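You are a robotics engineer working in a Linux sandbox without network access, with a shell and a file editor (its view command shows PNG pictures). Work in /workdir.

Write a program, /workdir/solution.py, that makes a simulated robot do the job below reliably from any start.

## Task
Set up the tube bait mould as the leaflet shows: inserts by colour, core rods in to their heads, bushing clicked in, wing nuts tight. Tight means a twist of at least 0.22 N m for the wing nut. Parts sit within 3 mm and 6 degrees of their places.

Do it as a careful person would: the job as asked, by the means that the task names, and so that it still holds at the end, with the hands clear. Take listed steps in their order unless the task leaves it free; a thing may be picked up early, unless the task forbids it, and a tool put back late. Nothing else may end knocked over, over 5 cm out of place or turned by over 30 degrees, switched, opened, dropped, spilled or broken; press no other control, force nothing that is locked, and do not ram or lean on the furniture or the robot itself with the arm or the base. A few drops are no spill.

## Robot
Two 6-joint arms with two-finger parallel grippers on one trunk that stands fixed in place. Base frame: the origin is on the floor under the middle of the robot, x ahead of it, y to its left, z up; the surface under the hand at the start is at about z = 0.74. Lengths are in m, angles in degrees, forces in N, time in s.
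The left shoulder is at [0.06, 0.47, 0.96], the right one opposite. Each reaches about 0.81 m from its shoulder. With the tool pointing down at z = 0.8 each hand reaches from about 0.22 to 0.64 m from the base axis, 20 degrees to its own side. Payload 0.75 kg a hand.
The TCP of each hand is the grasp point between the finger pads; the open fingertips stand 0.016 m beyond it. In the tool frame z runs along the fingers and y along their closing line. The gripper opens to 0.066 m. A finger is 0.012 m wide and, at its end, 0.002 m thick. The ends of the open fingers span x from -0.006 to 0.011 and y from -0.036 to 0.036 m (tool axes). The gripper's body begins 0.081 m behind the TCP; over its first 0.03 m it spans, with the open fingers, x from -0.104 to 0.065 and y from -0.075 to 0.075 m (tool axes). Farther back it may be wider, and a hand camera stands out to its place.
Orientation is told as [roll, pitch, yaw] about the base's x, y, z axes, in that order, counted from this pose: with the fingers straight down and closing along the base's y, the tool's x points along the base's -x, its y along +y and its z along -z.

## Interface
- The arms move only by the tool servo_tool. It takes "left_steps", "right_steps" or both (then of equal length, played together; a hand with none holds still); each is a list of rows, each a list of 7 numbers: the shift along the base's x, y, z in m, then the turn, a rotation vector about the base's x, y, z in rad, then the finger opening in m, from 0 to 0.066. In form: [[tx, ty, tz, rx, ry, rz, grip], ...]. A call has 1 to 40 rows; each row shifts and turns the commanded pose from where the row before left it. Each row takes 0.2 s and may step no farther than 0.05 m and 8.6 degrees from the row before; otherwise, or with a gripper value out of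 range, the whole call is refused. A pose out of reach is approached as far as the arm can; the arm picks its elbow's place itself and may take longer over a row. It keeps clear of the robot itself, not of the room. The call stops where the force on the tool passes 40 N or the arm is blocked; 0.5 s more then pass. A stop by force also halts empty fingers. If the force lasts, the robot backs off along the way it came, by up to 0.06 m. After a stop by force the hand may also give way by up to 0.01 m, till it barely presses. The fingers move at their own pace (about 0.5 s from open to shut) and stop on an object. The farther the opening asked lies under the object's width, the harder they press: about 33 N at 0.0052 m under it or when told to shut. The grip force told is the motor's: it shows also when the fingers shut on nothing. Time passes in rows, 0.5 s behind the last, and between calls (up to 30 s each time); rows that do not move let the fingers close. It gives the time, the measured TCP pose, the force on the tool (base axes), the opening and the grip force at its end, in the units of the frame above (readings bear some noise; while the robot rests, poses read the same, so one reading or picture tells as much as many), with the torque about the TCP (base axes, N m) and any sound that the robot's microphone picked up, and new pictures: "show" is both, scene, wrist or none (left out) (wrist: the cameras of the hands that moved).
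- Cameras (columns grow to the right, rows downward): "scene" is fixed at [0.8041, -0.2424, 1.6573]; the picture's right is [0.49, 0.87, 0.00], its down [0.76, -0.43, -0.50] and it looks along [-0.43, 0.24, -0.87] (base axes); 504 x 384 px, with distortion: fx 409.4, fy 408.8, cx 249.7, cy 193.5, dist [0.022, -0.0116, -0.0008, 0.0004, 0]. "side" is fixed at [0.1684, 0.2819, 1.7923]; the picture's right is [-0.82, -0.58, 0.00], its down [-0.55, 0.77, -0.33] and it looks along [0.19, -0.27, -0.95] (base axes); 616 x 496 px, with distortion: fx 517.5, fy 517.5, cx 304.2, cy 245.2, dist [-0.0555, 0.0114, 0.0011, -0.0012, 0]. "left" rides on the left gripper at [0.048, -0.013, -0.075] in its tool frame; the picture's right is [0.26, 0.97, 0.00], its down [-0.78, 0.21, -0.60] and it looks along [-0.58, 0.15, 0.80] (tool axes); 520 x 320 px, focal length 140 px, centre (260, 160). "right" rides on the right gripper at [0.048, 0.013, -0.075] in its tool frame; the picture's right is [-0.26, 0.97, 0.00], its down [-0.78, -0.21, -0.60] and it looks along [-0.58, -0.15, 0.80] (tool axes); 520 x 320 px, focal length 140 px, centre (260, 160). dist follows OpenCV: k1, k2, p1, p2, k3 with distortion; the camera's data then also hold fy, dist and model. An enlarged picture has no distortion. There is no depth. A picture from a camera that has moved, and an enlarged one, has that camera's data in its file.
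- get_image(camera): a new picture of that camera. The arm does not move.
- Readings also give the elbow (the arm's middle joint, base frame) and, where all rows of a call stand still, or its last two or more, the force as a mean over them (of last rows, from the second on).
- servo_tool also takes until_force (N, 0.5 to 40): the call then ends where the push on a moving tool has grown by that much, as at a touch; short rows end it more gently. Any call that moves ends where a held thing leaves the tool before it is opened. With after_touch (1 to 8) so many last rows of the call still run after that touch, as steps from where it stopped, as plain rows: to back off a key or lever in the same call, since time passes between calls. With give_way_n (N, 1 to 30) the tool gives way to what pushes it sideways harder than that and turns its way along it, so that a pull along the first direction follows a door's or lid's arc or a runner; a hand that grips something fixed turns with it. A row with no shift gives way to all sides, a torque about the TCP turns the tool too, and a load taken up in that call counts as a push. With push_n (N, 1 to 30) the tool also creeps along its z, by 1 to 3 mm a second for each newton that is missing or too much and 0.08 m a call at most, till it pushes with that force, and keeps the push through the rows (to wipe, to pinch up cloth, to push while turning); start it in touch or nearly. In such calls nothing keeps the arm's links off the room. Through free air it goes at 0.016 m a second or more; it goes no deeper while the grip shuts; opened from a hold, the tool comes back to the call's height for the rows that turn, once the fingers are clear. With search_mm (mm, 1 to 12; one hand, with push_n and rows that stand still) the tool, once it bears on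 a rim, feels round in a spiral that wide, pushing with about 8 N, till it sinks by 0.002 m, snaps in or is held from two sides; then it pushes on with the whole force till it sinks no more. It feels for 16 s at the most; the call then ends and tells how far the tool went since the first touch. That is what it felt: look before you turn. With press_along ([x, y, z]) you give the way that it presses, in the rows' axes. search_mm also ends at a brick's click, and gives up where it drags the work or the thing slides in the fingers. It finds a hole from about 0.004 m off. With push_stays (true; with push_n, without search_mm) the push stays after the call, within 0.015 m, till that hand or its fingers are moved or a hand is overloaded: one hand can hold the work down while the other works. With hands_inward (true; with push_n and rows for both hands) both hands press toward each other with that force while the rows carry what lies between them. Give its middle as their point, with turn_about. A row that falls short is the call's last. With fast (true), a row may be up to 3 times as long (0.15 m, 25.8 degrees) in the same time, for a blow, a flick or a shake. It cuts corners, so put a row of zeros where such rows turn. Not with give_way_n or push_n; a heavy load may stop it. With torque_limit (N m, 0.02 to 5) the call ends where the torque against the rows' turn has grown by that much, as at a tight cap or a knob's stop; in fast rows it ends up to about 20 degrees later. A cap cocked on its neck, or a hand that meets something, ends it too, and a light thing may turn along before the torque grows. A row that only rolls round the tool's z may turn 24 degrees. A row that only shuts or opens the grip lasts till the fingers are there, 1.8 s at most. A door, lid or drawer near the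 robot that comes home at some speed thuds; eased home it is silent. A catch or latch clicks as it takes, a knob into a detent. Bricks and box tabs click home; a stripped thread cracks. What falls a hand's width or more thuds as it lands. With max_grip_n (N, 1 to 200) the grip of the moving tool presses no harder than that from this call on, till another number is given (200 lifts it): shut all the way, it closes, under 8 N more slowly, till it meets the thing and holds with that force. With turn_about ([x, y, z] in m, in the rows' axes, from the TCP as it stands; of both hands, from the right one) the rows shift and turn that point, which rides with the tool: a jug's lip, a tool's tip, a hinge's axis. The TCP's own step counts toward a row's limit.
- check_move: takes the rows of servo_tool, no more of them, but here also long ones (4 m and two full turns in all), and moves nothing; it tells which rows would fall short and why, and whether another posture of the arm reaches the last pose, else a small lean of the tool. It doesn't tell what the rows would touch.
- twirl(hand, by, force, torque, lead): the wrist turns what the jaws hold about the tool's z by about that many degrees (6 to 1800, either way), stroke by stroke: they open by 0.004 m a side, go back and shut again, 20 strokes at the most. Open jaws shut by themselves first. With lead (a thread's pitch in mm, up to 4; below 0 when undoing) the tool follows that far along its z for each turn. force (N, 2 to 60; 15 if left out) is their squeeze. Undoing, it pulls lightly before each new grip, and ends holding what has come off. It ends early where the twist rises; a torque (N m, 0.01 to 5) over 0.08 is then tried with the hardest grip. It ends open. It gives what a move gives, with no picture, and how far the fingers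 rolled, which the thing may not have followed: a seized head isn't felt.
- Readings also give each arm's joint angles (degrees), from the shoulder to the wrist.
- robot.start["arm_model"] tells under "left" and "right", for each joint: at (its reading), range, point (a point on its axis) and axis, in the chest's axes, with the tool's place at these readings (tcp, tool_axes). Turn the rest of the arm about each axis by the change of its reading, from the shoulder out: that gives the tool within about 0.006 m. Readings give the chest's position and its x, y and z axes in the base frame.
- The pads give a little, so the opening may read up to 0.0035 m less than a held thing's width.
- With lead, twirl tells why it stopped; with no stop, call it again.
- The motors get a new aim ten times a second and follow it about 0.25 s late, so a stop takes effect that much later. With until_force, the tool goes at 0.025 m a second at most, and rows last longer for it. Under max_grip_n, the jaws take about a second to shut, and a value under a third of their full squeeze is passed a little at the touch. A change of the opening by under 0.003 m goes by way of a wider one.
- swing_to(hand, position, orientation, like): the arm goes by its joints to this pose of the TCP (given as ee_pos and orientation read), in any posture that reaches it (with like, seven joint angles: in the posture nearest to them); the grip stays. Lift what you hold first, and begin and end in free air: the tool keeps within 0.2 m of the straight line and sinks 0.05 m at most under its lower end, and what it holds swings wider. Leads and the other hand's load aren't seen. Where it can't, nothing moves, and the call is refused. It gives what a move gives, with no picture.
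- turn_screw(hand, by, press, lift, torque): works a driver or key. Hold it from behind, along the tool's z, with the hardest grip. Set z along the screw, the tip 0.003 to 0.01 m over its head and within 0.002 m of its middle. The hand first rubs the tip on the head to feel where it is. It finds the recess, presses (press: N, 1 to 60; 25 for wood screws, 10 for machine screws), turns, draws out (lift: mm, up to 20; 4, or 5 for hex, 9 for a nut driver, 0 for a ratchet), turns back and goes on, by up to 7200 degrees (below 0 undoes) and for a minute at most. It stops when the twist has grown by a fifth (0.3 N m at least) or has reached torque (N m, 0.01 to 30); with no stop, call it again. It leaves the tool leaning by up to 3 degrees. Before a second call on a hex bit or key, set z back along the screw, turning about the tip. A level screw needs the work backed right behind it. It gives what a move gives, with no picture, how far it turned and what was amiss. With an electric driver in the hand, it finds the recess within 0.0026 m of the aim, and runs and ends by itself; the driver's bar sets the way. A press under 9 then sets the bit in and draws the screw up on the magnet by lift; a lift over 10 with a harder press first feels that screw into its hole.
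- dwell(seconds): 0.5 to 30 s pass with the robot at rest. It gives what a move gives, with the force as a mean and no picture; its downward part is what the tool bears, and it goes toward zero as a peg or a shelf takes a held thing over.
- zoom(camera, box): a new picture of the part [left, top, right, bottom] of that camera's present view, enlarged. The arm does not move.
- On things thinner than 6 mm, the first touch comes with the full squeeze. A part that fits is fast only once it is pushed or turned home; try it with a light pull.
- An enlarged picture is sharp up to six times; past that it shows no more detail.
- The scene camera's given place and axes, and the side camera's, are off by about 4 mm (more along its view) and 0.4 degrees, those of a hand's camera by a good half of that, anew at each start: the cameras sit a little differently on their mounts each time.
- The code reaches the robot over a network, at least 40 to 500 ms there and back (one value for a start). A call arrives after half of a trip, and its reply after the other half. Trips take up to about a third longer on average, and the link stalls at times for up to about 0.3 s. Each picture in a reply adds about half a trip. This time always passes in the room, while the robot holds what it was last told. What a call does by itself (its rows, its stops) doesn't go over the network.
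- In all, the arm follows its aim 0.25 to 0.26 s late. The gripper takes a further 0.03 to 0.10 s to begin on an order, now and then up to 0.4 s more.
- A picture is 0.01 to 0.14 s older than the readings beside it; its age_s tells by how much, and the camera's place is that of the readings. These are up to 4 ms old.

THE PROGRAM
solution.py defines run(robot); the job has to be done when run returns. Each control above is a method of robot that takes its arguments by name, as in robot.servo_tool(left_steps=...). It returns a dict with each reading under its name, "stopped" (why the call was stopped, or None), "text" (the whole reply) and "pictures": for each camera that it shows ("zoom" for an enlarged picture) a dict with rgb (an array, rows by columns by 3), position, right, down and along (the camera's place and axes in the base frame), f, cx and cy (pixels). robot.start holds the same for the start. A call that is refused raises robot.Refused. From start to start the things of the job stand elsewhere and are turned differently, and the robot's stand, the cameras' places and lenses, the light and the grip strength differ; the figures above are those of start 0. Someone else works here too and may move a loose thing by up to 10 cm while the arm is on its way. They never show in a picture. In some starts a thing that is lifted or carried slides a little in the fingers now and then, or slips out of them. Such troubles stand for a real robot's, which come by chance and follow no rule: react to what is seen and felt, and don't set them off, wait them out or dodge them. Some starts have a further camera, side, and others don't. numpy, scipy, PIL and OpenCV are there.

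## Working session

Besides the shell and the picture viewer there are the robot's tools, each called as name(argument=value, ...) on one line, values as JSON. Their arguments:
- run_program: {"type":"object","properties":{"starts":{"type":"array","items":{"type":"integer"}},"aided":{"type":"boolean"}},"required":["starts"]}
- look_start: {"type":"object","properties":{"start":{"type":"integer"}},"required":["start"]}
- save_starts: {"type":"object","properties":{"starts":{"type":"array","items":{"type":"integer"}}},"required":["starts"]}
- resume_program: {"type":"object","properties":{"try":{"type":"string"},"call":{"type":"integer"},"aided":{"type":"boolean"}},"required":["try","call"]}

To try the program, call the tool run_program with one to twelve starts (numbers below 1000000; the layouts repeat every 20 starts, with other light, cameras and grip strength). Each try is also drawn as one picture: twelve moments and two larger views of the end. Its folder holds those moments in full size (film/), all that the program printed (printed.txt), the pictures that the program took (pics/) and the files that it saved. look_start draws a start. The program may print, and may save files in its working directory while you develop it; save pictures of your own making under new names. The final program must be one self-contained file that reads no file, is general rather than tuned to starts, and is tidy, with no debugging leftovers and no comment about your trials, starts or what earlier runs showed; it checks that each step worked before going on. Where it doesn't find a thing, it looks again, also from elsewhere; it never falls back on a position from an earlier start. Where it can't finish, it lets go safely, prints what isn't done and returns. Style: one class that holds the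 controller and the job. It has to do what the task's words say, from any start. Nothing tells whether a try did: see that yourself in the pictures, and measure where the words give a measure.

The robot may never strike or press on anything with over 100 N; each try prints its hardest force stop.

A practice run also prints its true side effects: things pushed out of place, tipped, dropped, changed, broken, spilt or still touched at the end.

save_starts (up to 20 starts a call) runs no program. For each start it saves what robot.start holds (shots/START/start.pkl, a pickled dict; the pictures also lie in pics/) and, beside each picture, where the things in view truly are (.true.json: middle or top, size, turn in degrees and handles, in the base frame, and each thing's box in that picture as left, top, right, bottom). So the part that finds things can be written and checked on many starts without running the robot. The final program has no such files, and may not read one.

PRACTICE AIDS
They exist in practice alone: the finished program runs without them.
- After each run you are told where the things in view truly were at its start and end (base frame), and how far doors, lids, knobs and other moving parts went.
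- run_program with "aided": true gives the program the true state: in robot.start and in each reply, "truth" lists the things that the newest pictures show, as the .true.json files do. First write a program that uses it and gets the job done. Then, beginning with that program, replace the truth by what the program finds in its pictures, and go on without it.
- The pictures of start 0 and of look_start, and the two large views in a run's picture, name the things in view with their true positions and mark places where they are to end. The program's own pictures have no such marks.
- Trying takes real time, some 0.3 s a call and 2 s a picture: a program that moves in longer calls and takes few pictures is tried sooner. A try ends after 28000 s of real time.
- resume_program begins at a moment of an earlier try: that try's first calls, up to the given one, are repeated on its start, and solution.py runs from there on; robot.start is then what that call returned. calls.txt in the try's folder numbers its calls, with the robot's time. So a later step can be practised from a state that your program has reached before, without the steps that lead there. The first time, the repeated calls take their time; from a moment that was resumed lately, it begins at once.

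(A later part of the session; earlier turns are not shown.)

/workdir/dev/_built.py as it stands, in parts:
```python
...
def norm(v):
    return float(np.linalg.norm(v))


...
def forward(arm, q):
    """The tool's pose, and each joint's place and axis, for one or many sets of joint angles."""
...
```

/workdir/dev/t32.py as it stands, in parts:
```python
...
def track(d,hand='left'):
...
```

run_program(starts=[14,10])

```text
start 14: the program ran to its end; ended at 1036 s after 574 calls; force stops 0; side effects: none; picture: runs/036_start14/film.png
truly, at the start (base frame, m): guide pin middle [0.401, -0.089, 0.766], turned -102.0 degrees; guide pin middle [0.363, -0.068, 0.766], turned 38.0 degrees; red skirt insert middle [0.412, -0.304, 0.759], turned -91.0 degrees; core rod middle [0.575, -0.19, 0.765], turned -90.0 degrees; gold skirt insert middle [0.437, -0.379, 0.759], turned -155.0 degrees; core rod middle [0.575, -0.228, 0.765], turned -90.0 degrees; green skirt insert middle [0.378, -0.169, 0.759], turned 0.0 degrees; core rod middle [0.575, -0.266, 0.765], turned -90.0 degrees; blue skirt insert middle [0.495, -0.346, 0.759], turned 2.0 degrees; core rod middle [0.575, -0.304, 0.765], turned -90.0 degrees; purple skirt insert middle [0.381, -0.224, 0.759], turned 47.0 degrees; core rod middle [0.575, -0.342, 0.765], turned -90.0 degrees; tube mould lid middle [0.585, 0.29, 0.784], turned -90.0 degrees; clamp washer middle [0.46, 0.225, 0.761], turned -90.0 degrees; clamp washer middle [0.46, 0.275, 0.761], turned -90.0 degrees; sprue bushing middle [0.352, -0.114, 0.762], turned 66.0 degrees
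truly, at the end (base frame, m): guide pin middle [0.401, -0.089, 0.766], turned -102.0 degrees; guide pin middle [0.363, -0.068, 0.766], turned 38.0 degrees; red skirt insert middle [0.412, -0.304, 0.759], turned -91.0 degrees; core rod middle [0.576, -0.19, 0.765], turned -90.0 degrees; gold skirt insert middle [0.437, -0.379, 0.759], turned -155.0 degrees; core rod middle [0.576, -0.228, 0.765], turned -90.0 degrees; green skirt insert middle [0.378, -0.169, 0.759], turned 0.0 degrees; core rod middle [0.576, -0.266, 0.765], turned -90.0 degrees; blue skirt insert middle [0.495, -0.346, 0.759], turned 2.0 degrees; core rod middle [0.576, -0.304, 0.765], turned -90.0 degrees; purple skirt insert middle [0.381, -0.224, 0.759], turned 47.0 degrees; core rod middle [0.576, -0.342, 0.765], turned -90.0 degrees; tube mould lid middle [0.585, 0.29, 0.784], turned -90.0 degrees; clamp washer middle [0.46, 0.225, 0.761], turned -90.0 degrees; clamp washer middle [0.46, 0.275, 0.761], turned -90.0 degrees; sprue bushing middle [0.352, -0.114, 0.762], turned 66.0 degrees
Trying again: the wing nut left the fingers.
Trying again: the fingers do not get round the wing nut.
Trying again: the fingers do not get round the wing nut.
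Not done: guide pin, guide pin, insert, insert, insert, insert, insert, core rod, core rod, core rod, core rod, core rod, lid, bushing, washer, washer.

start 10: the program ran to its end; ended at 809 s after 389 calls; force stops 0; side effects: none; picture: runs/036_start10/film.png
truly, at the start (base frame, m): guide pin middle [0.301, -0.007, 0.766], turned 33.0 degrees; guide pin middle [0.525, -0.117, 0.766], turned -19.0 degrees; red skirt insert middle [0.365, -0.28, 0.759], turned -90.0 degrees; core rod middle [0.475, -0.19, 0.765], turned -90.0 degrees; gold skirt insert middle [0.337, -0.418, 0.748], turned 38.0 degrees; core rod middle [0.475, -0.228, 0.765], turned -90.0 degrees; green skirt insert middle [0.302, -0.223, 0.759], turned -82.0 degrees; core rod middle [0.475, -0.266, 0.765], turned -90.0 degrees; blue skirt insert middle [0.281, -0.321, 0.759], turned 10.0 degrees; core rod middle [0.475, -0.304, 0.765], turned -90.0 degrees; purple skirt insert middle [0.3, -0.264, 0.759], turned -134.0 degrees; core rod middle [0.475, -0.342, 0.765], turned -90.0 degrees; tube mould lid middle [0.485, 0.29, 0.784], turned -90.0 degrees; clamp washer middle [0.36, 0.225, 0.761], turned -90.0 degrees; clamp washer middle [0.36, 0.275, 0.761], turned -90.0 degrees; sprue bushing middle [0.336, -0.122, 0.762], turned -172.0 degrees
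truly, at the end (base frame, m): guide pin middle [0.301, -0.007, 0.766], turned 33.0 degrees; guide pin middle [0.525, -0.117, 0.766], turned -19.0 degrees; red skirt insert middle [0.365, -0.28, 0.759], turned -90.0 degrees; core rod middle [0.476, -0.19, 0.765], turned -90.0 degrees; gold skirt insert middle [0.337, -0.418, 0.748], turned 38.0 degrees; core rod middle [0.476, -0.228, 0.765], turned -90.0 degrees; green skirt insert middle [0.302, -0.223, 0.759], turned -82.0 degrees; core rod middle [0.476, -0.266, 0.765], turned -90.0 degrees; blue skirt insert middle [0.281, -0.321, 0.759], turned 10.0 degrees; core rod middle [0.476, -0.304, 0.765], turned -90.0 degrees; purple skirt insert middle [0.3, -0.264, 0.759], turned -134.0 degrees; core rod middle [0.476, -0.342, 0.765], turned -90.0 degrees; tube mould lid middle [0.485, 0.29, 0.784], turned -90.0 degrees; clamp washer middle [0.36, 0.225, 0.761], turned -90.0 degrees; clamp washer middle [0.36, 0.275, 0.761], turned -90.0 degrees; sprue bushing middle [0.336, -0.122, 0.762], turned -172.0 degrees
Trying again: the left arm stopped: out of reach.
Trying again: the left arm stopped: out of reach.
Trying again: the left arm stopped: out of reach.
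Not done: guide pin, guide pin, insert, insert, insert, insert, insert, core rod, core rod, core rod, core rod, core rod, lid, bushing, washer, washer.
```

```bash
cd /workdir/runs; for d in 036_start14 036_start10; do echo == $d; grep -v "stopped: None | stops so far" $d/log.txt | awk '/CHECKPOINT/{f=1} f' | grep -v "match\|overlook\|misfit" | cut -c1-175; done
```

```text
== 036_start14
[237] CHECKPOINT 404.2 cpu 97 07:31:18
[237] PICK nut left [459.2 337.  769.7] cam 10 yaw 0 tilt -0
[245]    load [0.69, 0.69, 0.69, 0.7] [ 0.4 -0.3  0.5]mm [-0.1  -0.04  0.76]deg w 16.1
[245] DROP [432.   14.  800.9]
[252] examine nut True 0.75>0.28>0.74 n3 [439.3   2.8 761.8] moved [ 4.4 -5.9  2.9] z [ 0.   -0.01  1.  ] tint [0.37 0.41]
[252] PICK nut left [439.3   2.8 761.8] cam 9 yaw -73 tilt 0
[260]    load [0.71, 0.72, 0.72, 0.71] [-0.1 -0.4  0.3]mm [ 0.03 -0.25 -0.51]deg w 15.9
[260] DROP [375.3  93.8 800.9]
[267] examine nut True 0.74>0.22>0.71 n4 [388.2  94.9 761.8] moved [7.6 1.3 2.9] z [ 0.01 -0.    1.  ] tint [0.4  0.48]
[267] PICK nut left [388.2  94.9 761.8] cam 10 yaw 1 tilt 0
[275]    load [0.7, 0.7, 0.7, 0.69] [-0.2 -0.3  0.2]mm [ 0.56  0.35 -0.58]deg w 16.0
[275] DROP [432.   14.  800.9]
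[282] examine nut True 0.71>0.11>0.72 n4 [461.6  29.1 757.5] moved [26.7 16.2 -1.4] z [ 0.76  0.45 -0.48] tint [0.45 0.49]
[282] PICK nut right [461.6  29.1 757.5] cam 21 yaw 31 tilt -0
[287]    settle left [ 0.4 -0.5 -1.5] calls 1
[291]    load [0.71, 0.71, 0.71, 0.71] [-0.8 -0.6  1. ]mm [ 0.11 -0.27  0.02]deg w 40.6
[291] LAY right [432.  -47.5 762.7] cam 22 yaw 90 tilt 0
[294]    load [0.72, 0.72, 0.72, 0.73] [-0.1 -0.2  0.3]mm [ 0.09 -0.02 -0.19]deg w 40.6
[302] examine nut True 0.72>0.76>0.76 n2 [432.4 -38.3 757. ] moved [-1.3 -1.8 -0.3] z [ 0.01  0.88 -0.47] tint [0.46 0.5 ]
[302] PICK nut left [432.4 -38.3 757. ] cam -28 yaw 89 tilt -0
[311]    pull 8.0 False w 40.5
[313]    load [0.64, 0.64, 0.64, 0.62] [ 0.4 -0.6  0.1]mm [-0.38 -0.44 -1.34]deg w 40.5
[313] LAY left [382.9  55.1 755.5] cam 57 yaw -122 tilt 1
[317]    load [0.64, 0.65, 0.65, 0.64] [0.  0.  0.2]mm [-0.99 -0.38 -0.03]deg w 40.5
[318]    settle left [-0.7 -0.5  2.4] calls 1
[325] examine nut True 0.76>0.22>0.73 n2 [387.1  54.5 761.8] moved [ 5.   5.7 -2.2] z [ 0.02 -0.    1.  ] tint [0.34 0.4 ]
[325] PICK nut left [387.1  54.5 761.8] cam 9 yaw -30 tilt -0
[333]    load [0.72, 0.72, 0.72, 0.72] [ 0.1 -0.3  0.2]mm [ 0.01  0.38 -0.28]deg w 15.9
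[333] DROP [432.  -47.5 800.9]
[340] examine nut True 0.73>0.26>0.73 n3 [441.  -58.9 761.6] moved [ 5.6 -7.   2.7] z [ 0. -0.  1.] tint [0.4  0.48]
[340] PICK nut right [441.  -58.9 761.6] cam -0 yaw -47 tilt -0
[351]    load [0.72, 0.74, 0.71, 0.74] [ 0.3 -0.9 -0.4]mm [ 0.94  0.14 -0.48]deg w 16.2
[351] LAY right [384.   -2.  750.9] cam 0 yaw -45 tilt 1
[354]    load [0.74, 0.74, 0.74, 0.74] [-0.1  0.1  0.1]mm [-0.91 -0.44  0.44]deg w 16.2
[362] examine nut True 0.73>0.73>0.73 n2 [386.   -1.4 759.6] moved [ 1.2  0.3 -0.6] z [-0.01 -0.    1.  ] tint [0.3  0.41]
[362] PICK nut left [386.   -1.4 759.6] cam 20 yaw -135 tilt 0
[372]    load [0.73, 0.73, 0.73, 0.73] [ 0.2  0.2 -0.1]mm [-1.65 -0.64  0.78]deg w 40.6
[372] DROP [380.  154.  800.9]
[375] PICK nut left [615.2 148.1 769.5] cam -20 yaw -180 tilt -0
[383]    load [0.75, 0.76, 0.76, 0.76] [-0.4 -0.3  0.8]mm [-0.62  0.1  -0.13]deg w 15.8
[383] LAY left [384.   -2.  750.9] cam -20 yaw 180 tilt -1
[386]    load [0.74, 0.74, 0.74, 0.73] [ 0.1 -0.  -0.3]mm [ 0.14 -0.53  0.09]deg w 15.8
[394] examine nut True 0.75>0.68>0.68 n4 [385.9  -3.8 761.8] moved [ 0.3 -1.6  0.1] z [0. 0. 1.] tint [0.36 0.44]
[394] PICK nut right [385.9  -3.8 761.8] cam 20 yaw 90 tilt 0
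[399]    settle left [0.9 2.5 3.4] calls 2
[405]    load [0.72, 0.71, 0.72, 0.72] [-1.  -1.4  0.2]mm [ 2.22 -0.46 -1.44]deg w 40.7
[405] SEAT right cam 20 yaw 59 tilt 3
[408]    load [0.71, 0.71, 0.71, 0.7] [-0.  -0.1  0.4]mm [ 0.37  0.28 -0.05]deg w 40.7
[411]    load [0.7, 0.7, 0.7, 0.7] [-0.1  0.   0.1]mm [-0.04 -0.07  0.05]deg w 40.7
[412] OFFSET
[418]    pull 6.0 False w 40.7
[422]    mould right 4.3 0.84 447 [539.9   4.3 776. ] 0.17
[425]    mould right 3.4 0.77 426 [539.1   3.7 776.2] 0.03
[426] examine nut False 0.68>0.22>0.35 n18 [540.4 -82.2 812.6] moved [0. 0. 0.] z [0. 0. 1.] tint [0.36 0.44]
[440] examine nut True 0.78>0.72>0.72 n3 [ 580.5 -132.5  757.2] moved [ 1.  -1.2  0.5] z [-0.15 -0.88 -0.46] tint [0.47 0.52]
[440] PICK nut right [ 580.5 -132.5  757.2] cam -27 yaw -100 tilt 2
[447]     servo_tool stopped: stopped in row 5 (right hand): the held thing left the tool; the commanded pose is now the measured one | stopped in row 5 (right hand): the held
[447] PRINT Trying again: the wing nut left the fingers.
[447] RECOVER
[456] examine nut True 0.72>0.13>0.70 n7 [ 576.1 -143.5  757.4] moved [ -2.3 -10.9 -27.1] z [-0.2  -0.86 -0.47] tint [0.43 0.5 ]
[456] PICK nut right [ 576.1 -143.5  757.4] cam -38 yaw -103 tilt 0
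[462]    settle left [-2.1 -2.5 -5.6] calls 3
[462] PRINT Trying again: the fingers do not get round the wing nut.
[462] RECOVER
[467] examine nut True 0.70>0.66>0.66 n3 [ 576.5 -143.5  757.6] moved [ 0.2 -0.4  0.1] z [-0.2  -0.86 -0.46] tint [0.31 0.34]
[467] PICK nut right [ 576.5 -143.5  757.6] cam 37 yaw 77 tilt -0
[473]    settle left [-2.7 -3.5 -6.5] calls 3
[473] PRINT Trying again: the fingers do not get round the wing nut.
[473] RECOVER
[478] examine nut True 0.66>0.70>0.70 n3 [ 576.8 -143.4  757.4] moved [-0.5 -1.7  0.7] z [-0.19 -0.87 -0.46] tint [0.46 0.5 ]
[478] PICK nut right [ 576.8 -143.4  757.4] cam -27 yaw -102 tilt 1
[484]    settle left [-1.6 -1.  -3.4] calls 3
[487]    pull 8.0 False w 40.8
[489]    load [0.71, 0.72, 0.7, 0.68] [ 0.2 -1.4  1. ]mm [-0.43  0.01 -1.57]deg w 40.8
[489] LAY right [ 444.  -135.8  755.5] cam 57 yaw 87 tilt 1
[492]    load [0.7, 0.71, 0.71, 0.71] [-0.2 -0.1  0.6]mm [ 0.7   0.01 -0.66]deg w 40.8
[494]    settle left [ 2.4 -0.6  1.5] calls 2
[501] examine nut True 0.70>0.18>0.74 n2 [ 444.1 -139.   761.7] moved [-0.2 -9.9 -2.4] z [0.01 0.   1.  ] tint [0.46 0.5 ]
[501] PICK nut right [ 444.1 -139.   761.7] cam 30 yaw 91 tilt 0
[511]    load [0.73, 0.73, 0.74, 0.73] [-2.2 -1.6  0.2]mm [ 1.83 -0.29 -1.12]deg w 40.5
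[511] SEAT right cam 30 yaw 59 tilt 2
[514]    load [0.71, 0.71, 0.7, 0.71] [-0.  -0.   0.3]mm [0.18 0.24 0.03]deg w 40.5
[520]    load [0.71, 0.72, 0.71, 0.71] [-0.1 -0.   0.2]mm [0.19 0.11 0.16]deg w 40.5
[524]    settle left [ 0.8 -0.4  1.6] calls 4
[525]    sink [-0.8, 0.4, 1.4] (3, 0.4, 1.2, 0.1)
[529]    pull 6.0 False w 40.5
[537] examine nut True 0.74>0.73>0.73 n2 [535.6 -82.2 812.7] moved [-1.3 -0.3  0.2] z [-0.02 -0.    1.  ] tint [0.45 0.49]
[537] DONE 16 nut
[537] CHECKPOINT 963.8 cpu 190 07:44:47
[542] examine nut True 0.73>0.25>0.72 n4 [378.9 138.5 761.4] moved [ 2.1 -6.3  2.5] z [-0.  0.  1.] tint [0.27 0.38]
[542] PICK nut left [378.9 138.5 761.4] cam 20 yaw 90 tilt -0
[551]    load [0.72, 0.73, 0.73, 0.73] [-0.1 -0.1  0.1]mm [-0.74 -0.33  0.67]deg w 40.5
[551] SEAT left cam 20 yaw -14 tilt -1
[554]    load [0.71, 0.71, 0.71, 0.7] [-0.3  0.2  0. ]mm [-0.66  0.23 -0.46]deg w 40.5
[555]    settle left [-0.7 -0.4 -2.1] calls 1
[557]    load [0.71, 0.71, 0.7, 0.7] [-0.   0.1 -0.1]mm [-0.27  0.02 -0.17]deg w 40.5
[559]    settle left [ 0.2 -0.2  0.9] calls 2
[560]    sink [-0.2, 0.2, 2.1] (3, 0.6, -0.1, -0.2)
[564]    pull 6.0 False w 40.5
[572] examine nut True 0.72>0.71>0.71 n3 [535.7  87.6 812.7] moved [-0.2 -0.2  0. ] z [0.   0.01 1.  ] tint [0.46 0.48]
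[572] DONE 17 nut
[572] CHECKPOINT 1028.7 cpu 198 07:46:15
[574] PRINT Not done: guide pin, guide pin, insert, insert, insert, insert, insert, core rod, core rod, core rod, core rod, core rod, lid, bushing, washer, washer.
[574] END 1035.9 cpu 199 07:46:19
== 036_start10
[226] CHECKPOINT 452.8 cpu 100 07:31:53
[226] PICK nut left [356.2 336.4 769.7] cam 0 yaw 0 tilt -0
[234]    load [0.72, 0.7, 0.71, 0.71] [-0.3  0.6  0. ]mm [-1.23  0.49  0.28]deg w 15.9
[234] DROP [274.2 126.  801.1]
[241] examine nut True 0.74>0.29>0.74 n3 [277.6 107.9 761.8] moved [  3.9 -12.5   2.7] z [ 0.01 -0.    1.  ] tint [0.32 0.38]
[241] PICK nut left [277.6 107.9 761.8] cam -0 yaw -74 tilt -0
[249]    load [0.72, 0.72, 0.72, 0.7] [-0.1  0.5  0.2]mm [-0.23  0.37 -0.19]deg w 15.8
[249] DROP [ 272.  -100.5  801.1]
[257] examine nut True 0.74>0.30>0.74 n3 [ 273.6 -116.4  761.8] moved [  2.  -10.2   2.7] z [ 0. -0.  1.] tint [0.4  0.46]
[257] PICK nut left [ 273.6 -116.4  761.8] cam 10 yaw -82 tilt -0
[268]    load [0.74, 0.73, 0.73, 0.68] [-0.6  0.5  0.3]mm [-0.24  0.23 -0.09]deg w 15.8
[268] DROP [280.  -58.  801.1]
[269]     servo_tool stopped: None | left hand out of reach, approached as far as the arm can: row 18 (row 18: the arm would meet the robot's body; short by 0.006 m and 0.0 de
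[269] PRINT Trying again: the left arm stopped: out of reach.
[269] RECOVER
[271]    pull 8.0 False w 15.8
[273]    load [0.75, 0.75, 0.73, 0.6] [ 0.2 -0.  -0. ]mm [0.03 0.11 0.29]deg w 15.8
[273] DROP [288.2  58.7 801.1]
[281] examine nut True 0.74>0.26>0.71 n4 [300.9  42.1 761.7] moved [ 8.2 -9.5  2.6] z [-0. -0.  1.] tint [0.4  0.47]
[281] PICK nut left [300.9  42.1 761.7] cam -0 yaw -49 tilt 0
[289]    load [0.72, 0.74, 0.73, 0.74] [-0.7  0.5  0. ]mm [-0.2   0.47 -0.57]deg w 15.9
[289] DROP [282.9 -52.9 801.1]
[296] examine nut True 0.71>0.28>0.75 n3 [292.3 -70.2 762. ] moved [  5.8 -11.5   2.9] z [ 0.01 -0.01  1.  ] tint [0.36 0.42]
[296] PICK nut left [292.3 -70.2 762. ] cam 10 yaw -57 tilt -0
[305]    load [0.75, 0.76, 0.75, 0.69] [-0.6  0.4  0. ]mm [ 0.57  0.14 -0.28]deg w 15.9
[305] DROP [270.5 126.  801.1]
[306]     servo_tool stopped: None | left hand out of reach, approached as far as the arm can: row 17 (row 17: the arm would meet the robot's body; short by 0.01 m and 0.0 deg
[306] PRINT Trying again: the left arm stopped: out of reach.
[306] RECOVER
[308]     servo_tool stopped: None | left hand out of reach, approached as far as the arm can: row 1 (row 1: the arm would meet the robot's body; short by 0.005 m and 0.0 degr
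[308] PRINT Trying again: the left arm stopped: out of reach.
[308] DROP [288.2  58.7 801.1]
[313] PICK nut left [511.9 147.1 769.3] cam 30 yaw -0 tilt -0
[321]    pull 8.0 False w 15.9
[323]    load [0.69, 0.71, 0.66, 0.48] [-1.3  0.7  0.1]mm [ 0.15 -0.52  0.98]deg w 15.9
[323] SEAT left cam 29 yaw -29 tilt -0
[326]    load [0.72, 0.72, 0.7, 0.7] [-0.1 -0.1  0.3]mm [ 0.33 -0.42 -0.22]deg w 15.9
[329]    load [0.76, 0.76, 0.73, 0.76] [-0.2 -0.1  0.2]mm [ 0.26 -0.34 -0.15]deg w 15.9
[333]    settle left [ 0.4  0.7 -0.4] calls 4
[333] OFFSET
[339]    pull 6.0 False w 15.9
[344]    mould right 5.2 0.81 360 [434.1   1.8 776.8] -0.47
[347]    mould right 3.5 0.80 404 [433.4   0.8 777.7] -0.54
[348] examine nut True 0.73>0.73>0.73 n2 [432.7 -83.9 813.5] moved [-3.7 -0.3  0.7] z [-0.01 -0.01  1.  ] tint [0.42 0.45]
[348] DONE 16 nut
[348] CHECKPOINT 721.1 cpu 140 07:38:31
[352] examine nut True 0.75>0.38>0.74 n3 [290.8  46.  760.8] moved [ 0.2 -8.5  1.7] z [ 0.01 -0.    1.  ] tint [0.38 0.47]
[352] PICK nut left [290.8  46.  760.8] cam 0 yaw -171 tilt -0
[363]    load [0.69, 0.72, 0.71, 0.71] [-0.5  0.6 -0.8]mm [-1.41 -1.29 -0.26]deg w 40.3
[363] SEAT left cam -1 yaw 89 tilt -1
[366]    mould left 3.9 0.80 261 [431.6   1.  777.7] -0.3
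[366]    approach count 261 calls 3
[367]    load [0.69, 0.69, 0.69, 0.68] [ 0.1 -0.2 -1.3]mm [-0.5   0.71  0.25]deg w 40.3
[370]    load [0.69, 0.7, 0.69, 0.69] [-0.  -0.2 -0.2]mm [ 0.33 -0.1   0.09]deg w 40.3
[374]    settle left [-0.1  0.6  0.6] calls 4
[375]    sink [0.1, -0.6, 2.4] (3, 0.6, -1.0, 0.4)
[379]    pull 6.0 False w 40.3
[383]    mould left 2.8 0.75 141 [429.9   0.9 777.6] -0.05
[387] examine nut True 0.74>0.70>0.70 n3 [430.   85.7 812.4] moved [-1.6 -0.2 -1. ] z [-0. -0.  1.] tint [0.28 0.34]
[387] DONE 17 nut
[387] CHECKPOINT 801.0 cpu 150 07:40:36
[389] PRINT Not done: guide pin, guide pin, insert, insert, insert, insert, insert, core rod, core rod, core rod, core rod, core rod, lid, bushing, washer, washer.
[389] END 809.0 cpu 150 07:40:42
```

```bash
cd /workdir/dev; cat > t49.py <<'E'
from t32 import *
for d,hand,ns in (('036_start14','right',(417,528,486)),('036_start14','left',(310,563,243,258,273,331,370,381,549)),('036_start10','left',(338,378,320,232,247,266,287,303,361))):
    o=track(d,hand)
    for n in ns:
        m=o[n]; A=m.arm; T0=forward(A,m.q0)[0]
        print(d,n,len(m.aims),'move',mm(m.T[:3,3]-T0[:3,3]),'dq',((m.q-m.q0)/DEG).round(2)[:5],'lag',((m.aims[-1]-m.q)/DEG).round(2)[:5],'r',round(norm(m.T[:2,3]-A.shoulder[:2]),2),'F',m.r[hand+'_force'])
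E
python t49.py
```

```text
036_start14 417 3 move [-2.  -0.2  2.3] dq [-0.    0.   -0.67  0.59  1.47] lag [-0.07 -2.52 -0.32  0.11 -0.71] r 0.61 F [1.3, 1.4, -5.7]
036_start14 528 3 move [-1.7 -0.3  0.1] dq [ 0.01 -0.03 -0.22  0.8   0.79] lag [ 0.04 -2.65 -0.78 -0.17  0.18] r 0.6 F [3.0, 1.9, -10.8]
036_start14 486 3 move [-1.9 -1.1  2.1] dq [ 0.04 -0.57  0.62 -0.32  0.12] lag [-0.14 -2.18 -0.48 -0.15  0.64] r 0.6 F [10.4, 5.1, -5.3]
036_start14 310 3 move [-1.1  1.8  1.6] dq [-0.01 -0.26 -0.02  0.59  0.86] lag [ 0.05 -2.59 -0.14 -0.04  0.12] r 0.62 F [5.1, -4.6, -4.9]
036_start14 563 3 move [-0.8  0.   0.5] dq [-0.13 -0.04 -0.09  0.36  0.32] lag [ 0.41 -2.42 -0.97 -0.07  0.39] r 0.61 F [12.4, -9.3, -8.3]
036_start14 243 3 move [-0.6 -0.3  8.2] dq [ 0.06 -1.15 -0.18 -0.85  1.51] lag [-0.04 -1.58 -0.49  0.09 -0.09] r 0.42 F [0.4, -0.4, -5.2]
036_start14 258 3 move [-0.3  1.4  4.4] dq [ 0.01 -0.04 -0.9   0.22  1.74] lag [-0.06 -2.6   0.05 -0.05 -0.6 ] r 0.6 F [1.1, -0.4, -3.8]
036_start14 273 3 move [-0.8  0.1  6.4] dq [-0.04 -0.74 -0.1  -0.33  1.02] lag [ 0.01 -2.2  -0.19  0.12 -0.06] r 0.5 F [3.2, -4.0, -5.1]
036_start14 331 3 move [-1.   1.   5.7] dq [-0.04 -0.59 -0.2  -0.13  1.33] lag [ 0.05 -2.34 -0.35 -0.05 -0.44] r 0.53 F [2.0, -1.4, -3.8]
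036_start14 370 3 move [0.3 0.6 6.6] dq [-0.   -0.7   0.01  0.3   0.66] lag [ 0.08 -2.27 -0.33 -0.21  0.17] r 0.57 F [5.6, -8.2, -4.0]
036_start14 381 3 move [-1.1  0.7  4. ] dq [ 0.08 -0.3  -0.33 -0.52  1.09] lag [ 0.07 -2.86  0.15  0.17 -0.51] r 0.64 F [4.8, -4.1, -5.0]
036_start14 549 3 move [ 0.1 -0.7  6.4] dq [ 0.   -0.52 -0.38 -0.17  0.95] lag [ 0.2  -2.2  -0.4  -0.06 -0.13] r 0.47 F [-0.3, -1.1, -5.2]
036_start10 338 3 move [-2.5  0.5  0.1] dq [-0.26 -0.01 -0.27  0.71  0.93] lag [ 0.29 -2.38 -0.93 -0.3  -0.03] r 0.67 F [-1.2, 1.0, -7.3]
036_start10 378 3 move [-2.  -0.   1.1] dq [-0.04 -0.02 -0.19 -0.33  0.72] lag [ 0.2  -2.5  -0.91  0.12  0.38] r 0.54 F [-0.8, -0.6, -9.7]
036_start10 320 3 move [-1.5 -0.   0.4] dq [-0.09 -0.13  0.02 -0.55  0.36] lag [ 0.04 -2.58 -0.12 -0.43  0.72] r 0.55 F [8.4, -5.9, -10.9]
036_start10 232 3 move [ 0.4 -0.3  8.5] dq [-0.02 -1.45 -0.06  0.    1.29] lag [-0.15 -1.47 -0.88  0.13  0.41] r 0.33 F [-1.0, -0.1, -4.5]
036_start10 247 3 move [-0.4  0.7  6.1] dq [-0.1  -0.7  -0.26  0.33  1.42] lag [-0.03 -1.96 -0.77 -0.08  0.03] r 0.43 F [0.4, -0.2, -5.5]
036_start10 266 3 move [ 0.4 -0.6  3.9] dq [ 0.02 -0.19 -0.36 -0.02  0.46] lag [-0.06 -2.03 -1.28  0.07  0.72] r 0.63 F [5.2, -14.1, -5.4]
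036_start10 287 3 move [-0.6  1.2  4.8] dq [ 0.01 -0.47 -0.19 -0.    1.16] lag [-0.02 -1.93 -1.03  0.11  0.18] r 0.5 F [1.3, -0.1, -5.4]
036_start10 303 3 move [-0.4  1.4  3. ] dq [-0.03 -0.32 -0.04  0.14  0.79] lag [ 0.11 -2.3  -0.95 -0.19  0.21] r 0.59 F [2.0, -3.0, -5.0]
036_start10 361 3 move [-0.5  0.8  5.5] dq [ 0.01 -0.64 -0.03 -0.04  0.89] lag [-0.05 -2.13 -0.93  0.05  0.43] r 0.49 F [-0.2, -0.9, -6.1]
```

```bash
cd /workdir; ls; wc -l src/*.py; cat dev/cfg.json; cat solution.py; ls runs | tail -12
```

```text
dev
pics
runs
shots
solution.py
src
src_old
src_v1
src_v2
src_v3
src_v4
start0
v
   129 src/00_head.py
   204 src/10_shapes.py
   133 src/15_kinds.py
   230 src/20_image.py
   115 src/30_arm.py
   171 src/40_motion.py
   189 src/50_seeing.py
   173 src/55_finding.py
   132 src/60_planning.py
   264 src/70_handling.py
   146 src/80_job.py
  1886 total
{"nut_test":5}
import sys
sys.path.insert(0,'/workdir/dev')
from exp import run
033_start136
034_start142
034_start143
034_start145
034_start147
034_start149
034_start154
034_start158
034_start159
035_start154
036_start10
036_start14
```

```bash
cd /workdir; cat src/70_handling.py
```

```text
    # ------------------------------------------------------------ handling parts

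    def pick(self, thing, move):
        arm, kind = move.arm, thing.kind
        self.travel(arm, above(levelled(kind, thing.pose) @ move.hold, 0.035), move.width + FINGER_PLAY)
        found = match(self.look_at(arm, thing, 0.012), kind.shape, thing.pose, doubt(3, 1.5, 1.5, 4), middle_of(thing))
        if found.score < 0.5 or norm(found.twist[:3]) > 0.01:
            raise RuntimeError(f"the {kind.name} is not where it was")
        thing.pose = levelled(kind, found.pose)
        goal = thing.pose @ move.hold
        self.settle(arm, above(goal, 0.018), 2 * MM, 2)
        if norm(self.settle(arm, goal, 1.1 * MM)) > 4 * MM:
            raise RuntimeError(f"the fingers do not get round the {kind.name}")
        self.set_grip(arm, 0)
        if abs(arm.width + 1.2 * MM - move.width) > 3 * MM:
            raise RuntimeError(f"the fingers missed the {kind.name}")
        miss = (inverse(self.tool(arm)) @ goal)[:3, 3] * (1, 0, 1)
        thing.held, thing.width, thing.tries, thing.local = frame(miss) @ inverse(move.hold), move.width, 0, None
        arm.load, arm.weight = thing, kind.weight
        self.lift(arm)

    def comes_up(self, arm, pull):
        """Pulls the load up by a few mm and tells whether it follows; if not, the pull is taken back."""
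        before = self.tool(arm)
        self.glide(arm, above(before, pull), 4 * MM, free=False)
        if self.tool(arm)[2, 3] > before[2, 3] + 3 * MM:
            return True
        self.glide(arm, before, free=False)
        return False

    def lift(self, arm):
        """Raises the load; what is fast to the mould is let go."""
        if not self.comes_up(arm, 0.008) and self.near_mould(middle_of(arm.load), 0) and not self.comes_up(arm, 0.012):
            raise RuntimeError(f"the {self.release(arm, FINGER_PLAY).kind.name} is stuck")
        self.withdraw(arm, 0.03)
        self.see_load(arm)

    def see_load(self, arm):
        """Measures how the part sits in the fingers; it may have slid or swung between them."""
        thing, model = arm.load, arm.load.kind.shape
        shot = self.look_at(arm, thing, 0.012)
        tool = self.tool(arm)
        pinch, axes = carry(tool, (0, 0, 0.012)), np.kron(np.eye(2), tool[:3, :3])
        best = fit([shot], model, thing.pose, doubt(1.5, 1.5, 1.5, 1.5), centre=pinch, coarse=8)
        poses = np.array([twisted(thing.pose, np.r_[0, 0, 0, k * DEG * tool[:3, 1]], pinch) for k in range(-60, 61, 4)])
        steps = np.arange(-12, 13) * MM
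        loose = axes @ spread(3 * MM, MM, 3 * MM, 3 * DEG, 8 * DEG, 3 * DEG) @ axes.T
        starts = guesses([shot], model, poses, lattice(steps, [0], steps) @ tool[:3, :3].T, MM, 3, 4 * MM)
        best = unless_beaten(best, [fit([shot], model, pose, loose, centre=pinch, coarse=8) for pose in starts])
        if best.score < 0.35:
            thing.tries += 1
            raise RuntimeError(f"the {thing.kind.name} is not seen in the fingers")
        thing.pose, thing.held = best.pose, inverse(tool) @ best.pose

    def release(self, arm, play):
        thing = self.unload(arm)
        self.set_grip(arm, thing.width + play)
        return thing

    def lay_down(self, arm, place):
        """Sets the load on the mat, after a look that the spot is still bare."""
        thing = arm.load
        self.travel(arm, shifted(place, 0.03 * Z) @ inverse(thing.held))
        spot = carry(place, thing.kind.shape.middle)
        self.note_ground(self.look(arm, spot[None], 0.7 * CELL), spot)
        if self.bare[np.linalg.norm(GROUND - spot[:2], axis=2) < thing.kind.shape.radius].mean() < 0.8:
            raise RuntimeError("the spot is not free")
        if thing.tries < 4:
            self.see_load(arm)
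        if angle(thing.pose[:3, 2], place[:3, 2]) > 15 * DEG:
            raise RuntimeError(f"the {thing.kind.name} has swung in the fingers")
        self.settle(arm, shifted(place, 4 * MM * Z) @ inverse(thing.held), 1.5 * MM, 2)
        self.glide(arm, shifted(place, -2.5 * MM * Z) @ inverse(thing.held), 3 * MM, free=False)
        self.release(arm, FINGER_PLAY)
        self.withdraw(arm)

    def approach(self, arm, pose, point, opening=None):
        """Goes over a pose at the mould and corrects the arm's errors there, or as near by as the mould shows."""
        shifts = np.vstack([0 * Z, lattice(range(-7, 8), range(-8, 9), [1]) * 0.03])
        poses, width = shifted(pose, shifts), opening or arm.width
        angles = self.joints(arm, poses)
        no_way_there = overloaded(arm, arm.q) & (angles[:, 1] < arm.q[1] - 5 * DEG)
        no_way_back = overloaded(arm, angles) & (angles[:, 1] > max(angles[0, 1], arm.q[1]))
        costs = np.where((self.headroom(arm, poses) < 0) | no_way_there | no_way_back, np.inf, 0)
        costs[0] = 0
        costs += 15 * np.linalg.norm(shifts, axis=1) + strain(arm, angles)
        costs += self.blindness(arm, poses, width) + self.mould_misses * self.random.random(len(costs))
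        for k in np.argsort(costs)[:40]:
            costs[k] -= 8 * (1 - (1 - self.landmark_in_sight(arm, poses[k], width)) ** 2)
        best, = cheapest(costs, "no place to see the mould from")
        self.travel(arm, poses[best], opening)
        if not self.see_mould(arm, point):
            self.mould_misses += 1
            raise RuntimeError("the mould is not seen where it was")
        self.mould_misses = 0
        if best:
            self.glide(arm, shifted(pose, shifts[best, 2] * Z))
            self.glide(arm, pose)

    def seat(self, arm, step, turned):
        """Lines the load up over its seat, sinks it in and takes it along the rest of its course.

        A heavy load comes down from the shoulder's side, since the arm could not draw it back.
        """
        thing, kind = arm.load, step.kind
        thing.tries += 1

        def goal(stop, shift):
            return shifted(self.mould.pose @ step.seat @ stop @ turned, shift) @ inverse(thing.held)

        first, point = kind.course[0], (self.mould.pose @ step.seat)[:3, 3]
        rim = (kind.entry - (step.seat @ first - step.seat)[2, 3]) * Z
        way = Z + 0.4 * bool(kind.weight) * unit((arm.shoulder - point) * (1, 1, 0))
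        self.approach(arm, goal(first, rim + 0.025 * way), point)
        for height, tolerance in ((0.008, 1.5 * MM), (0.003, 0.5 * MM)):
            before = thing.held
            self.see_load(arm)
            if norm(difference(thing.held, before)[3:]) > 15 * DEG:
                raise RuntimeError(f"the {kind.name} has swung in the fingers")
            miss = self.settle(arm, goal(first, rim + height * way), tolerance, 2 if kind.weight else 4)
            if norm(miss[:2]) > max(5 * MM, 0.2 * kind.shape.radius):
                raise RuntimeError(f"the {kind.name} does not get over its seat")
            if height > 0.005 and self.landmark_in_sight(arm, self.tool(arm), arm.width) > 0.5:
                self.see_mould(arm, point)
        self.sink(arm, goal(first, 0 * Z))
        for stop in kind.course[1:]:
            self.glide(arm, goal(stop, 2.5 * MM * kind.inward - MM * Z), 2 * MM, free=False)
        if kind.threaded and self.comes_up(arm, 6 * MM):
            raise RuntimeError(f"the {kind.name} has not caught the thread")
        self.release(arm, 4 * MM)
        thing.pose = self.mould.pose @ step.seat @ kind.course[-1] @ turned
        thing.pose[2, 3] = point[2]
        self.withdraw(arm)

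    def sink(self, arm, goal):
        """Lowers the tool to a pose with light pushes; while the load is held up, it circles wider and wider."""
        centre, radius, bias = arm.load.pose[:3, 3], 0.0, np.zeros(2)
        for _ in range(20):
            left = self.tool(arm)[2, 3] - goal[2, 3]
            depth = max(left - (2.5 * MM + radius / 2 if radius else 4.5 * MM), -2 * MM)
            phases = np.linspace(0, 4 * np.pi, 25 if radius else 3)
            self.follow(arm, np.array([twisted(goal, np.r_[bias + (r * np.cos(a), r * np.sin(a)), depth, 0, 0,
                                                           8 * r * np.sin(1.5 * a)], centre)
                                       for a, r in zip(phases, radius * np.sin(phases / 4) ** 0.5)]), free=False)
            *aside, now = (self.tool(arm) - goal)[:3, 3]
            if now < 1.3 * MM:
                return
            if now > left - MM:
                radius, bias = radius + (0.7 * MM if radius else 1.5 * MM), bias - 0.5 * np.array(aside)
            if radius > 4.5 * MM:
                break
        if now > 3 * MM:
            raise RuntimeError(f"the {arm.load.kind.name} does not go in")

    def press_home(self, step):
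        """Pushes a part the rest of the way with the fingertips."""
        thing, kind = step.thing, step.kind
        step.presses += 1
        ways = (step.seat @ kind.symmetries[:24])[:, None] @ kind.presses.poses
        costs = self.efforts(self.mould.pose @ ways, kind.presses.widths, self.reliefs(thing), self.hand, True)
        side, turned, way = cheapest(costs + [[[arm.parked]] for arm in self.arms], f"no way to press the {kind.name}")
        arm, proud = self.arms[side], max(0.0, -self.misfit(step)[:3] @ kind.inward)

        def goal(depth):
            return self.mould.pose @ shifted(ways[turned, way], depth * kind.inward)

        self.approach(arm, shifted(goal(-proud - 4 * MM), 0.02 * Z), middle_of(thing), kind.presses.widths[way])
        self.settle(arm, goal(-proud - 4 * MM), 0.7 * MM)
        thing.sure, self.sounds = False, ""
        for depth in np.arange(3 * MM - proud, (5 + 3 * step.presses) * MM, 3 * MM):
            self.glide(arm, goal(depth), 2 * MM, free=False)
            short = (goal(depth) - self.tool(arm))[:3, 3] @ kind.inward
            if "snap" in self.sounds or short > (2 + 3 * step.presses) * MM:
                break
        self.glide(arm, goal(-proud - 3 * MM), 4 * MM, free=False)
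        self.withdraw(arm, 0.025)

    # ------------------------------------------------------------ wing nuts

    def spanner(self, arm, nut, lean):
        """The open fingers astride the nut's hub, leaning away from the shoulder and turned back as far as they go."""
        point = carry(nut.pose, 5 * MM * Z)
        along = unit(unit((point - arm.shoulder) * (1, 1, 0)) * np.tan(lean) - Z)
        across = unit(np.cross(along, nut.pose[:3, 0]))
        axes = np.c_[np.cross(across, along), across, along] @ spins(2)[:, :3, :3]
        poses = frame(point - axes @ SPANNER_POINT, axes)
        rolls = self.joints(arm, poses)[:, 5]
        return poses[np.where(rolls > -SPANNER_ROLL, rolls, np.inf).argmin()]

    def see_wings(self, arm, step):
        """Finds how far the nut has turned and sunk on its stud."""
        nut, seat = step.thing, self.mould.pose @ step.seat
        prior = frame(np.r_[seat[:2, 3], nut.pose[2, 3] - 0.3 * MM])
        shot = self.look(arm, carry(prior, lattice((-21, 21), (-21, 21), (0, 22)) * MM), 3 * MM, nut)
        fits = [fit([shot], nut.kind.shape, prior @ spin, doubt(0.7, 1, 0.3, 10), coarse=12) for spin in spins(24)[:12]]
        best = max(fits, key=lambda found: found.score)
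        if best.score < 0.5:
            nut.sure = False
            raise RuntimeError("the wing nut is not on its stud")
        nut.pose = best.pose

    def roll(self, arm, start, angles, **options):
        """Rolls the tool about its z through the spanner's point. Gives the angle reached and why it stopped."""
        poses = start @ frame(SPANNER_POINT) @ frame(axes=about(2, np.asarray(angles))) @ frame(-SPANNER_POINT)
        stopped = self.drive(arm, self.joints(arm, poses), False, **options)
        return arm.q[5] - self.joints(arm, start)[5], stopped

    def stroke(self, arm, start, pace):
        """Rolls the spanner as far as the wrist goes, or till the nut resists. Gives the angle and if it did."""
        angles = np.arange(SPANNER_ROLL - self.joints(arm, start)[5], 0, -pace)[::-1]
        for part in np.array_split(angles, len(angles) // 40 + 1):
            reached, stopped = self.roll(arm, start, part, torque_limit=0.25)
            if stopped or self.twist(arm) > 0.17:
                return reached, True
        return reached, False

    def twist(self, arm):
        return -np.array(self.reply[f"{arm.name}_ft_torque"]) @ self.tool(arm)[:3, 2]

    def tighten(self, step):
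        """Spins the nut down with the open fingers as a spanner, stroke by stroke, and then tightens it."""
        nut, leans = step.thing, np.arange(0, 31, 2) * DEG
        costs = [[strain(arm, self.joints(arm, shifted(self.spanner(arm, nut, lean), np.outer((0, 0.04), Z)))
                         * (1, 1, 1, 1, 1, 0)).sum() for lean in leans] for arm in self.arms]
        side, lean = cheapest(costs + (leans / (15 * DEG)) ** 2, "the wing nut is out of reach")
        arm, lean = self.arms[side], leans[lean]
        self.travel(arm, shifted(self.spanner(arm, nut, lean), 0.035 * Z), SPANNER_OPENING)
        for _ in range(24):
            self.see_mould(arm, nut.pose[:3, 3])
            self.see_wings(arm, step)
            start = self.spanner(arm, nut, lean)
            self.swing_over(arm, shifted(start, 0.022 * Z))
            miss = self.settle(arm, start, 0.9 * MM)
            if norm(miss[:2]) > 3 * MM or miss[2] < -4 * MM:
                raise RuntimeError("the fingers do not get round the wing nut")
            low = (inverse(self.mould.pose) @ nut.pose)[2, 3] < NUT_TIGHT + 2 * MM
            reached, resisted = self.stroke(arm, start, (3 if low else 8) * DEG)
            tight = resisted and low and self.wrench(arm, start, reached)
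            self.roll(arm, self.tool(arm), -np.array([6, 12, 18, 24]) * DEG)
            self.drive(arm, self.joints(arm, blend(self.tool(arm), shifted(self.tool(arm), 0.035 * Z))), False)
            if arm.astray:
                self.renew_aim(arm)
            if tight:
                return
        raise RuntimeError("the wing nut does not come tight")

    def swing_over(self, arm, pose):
        """A short move in free air that may roll the wrist a long way."""
        start, change = arm.q, self.joints(arm, pose) - arm.q
        count = int(abs(change[5]) / (8 * DEG)) + 3
        shares = np.linspace(0, 1, count)[1:, None]
        self.follow(arm, self.tool(arm, start + change * np.c_[np.repeat(shares ** 6, 5, 1), shares]))

    def wrench(self, arm, start, reached):
        """Turns on in small steps until the twist is well over what the leaflet asks. Tells whether it got there."""
        start = frame(self.tool(arm)[:3, 3], start[:3, :3])
        for more in np.arange(1.5, 19, 1.5) * DEG:
            if self.joints(arm, start)[5] + reached + more > JOINT_LIMITS[arm.name][1, 5]:
                break
            self.roll(arm, start, [reached + more] * 2)
            if self.twist(arm) > TIGHT_TWIST:
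                return True
        return False
```

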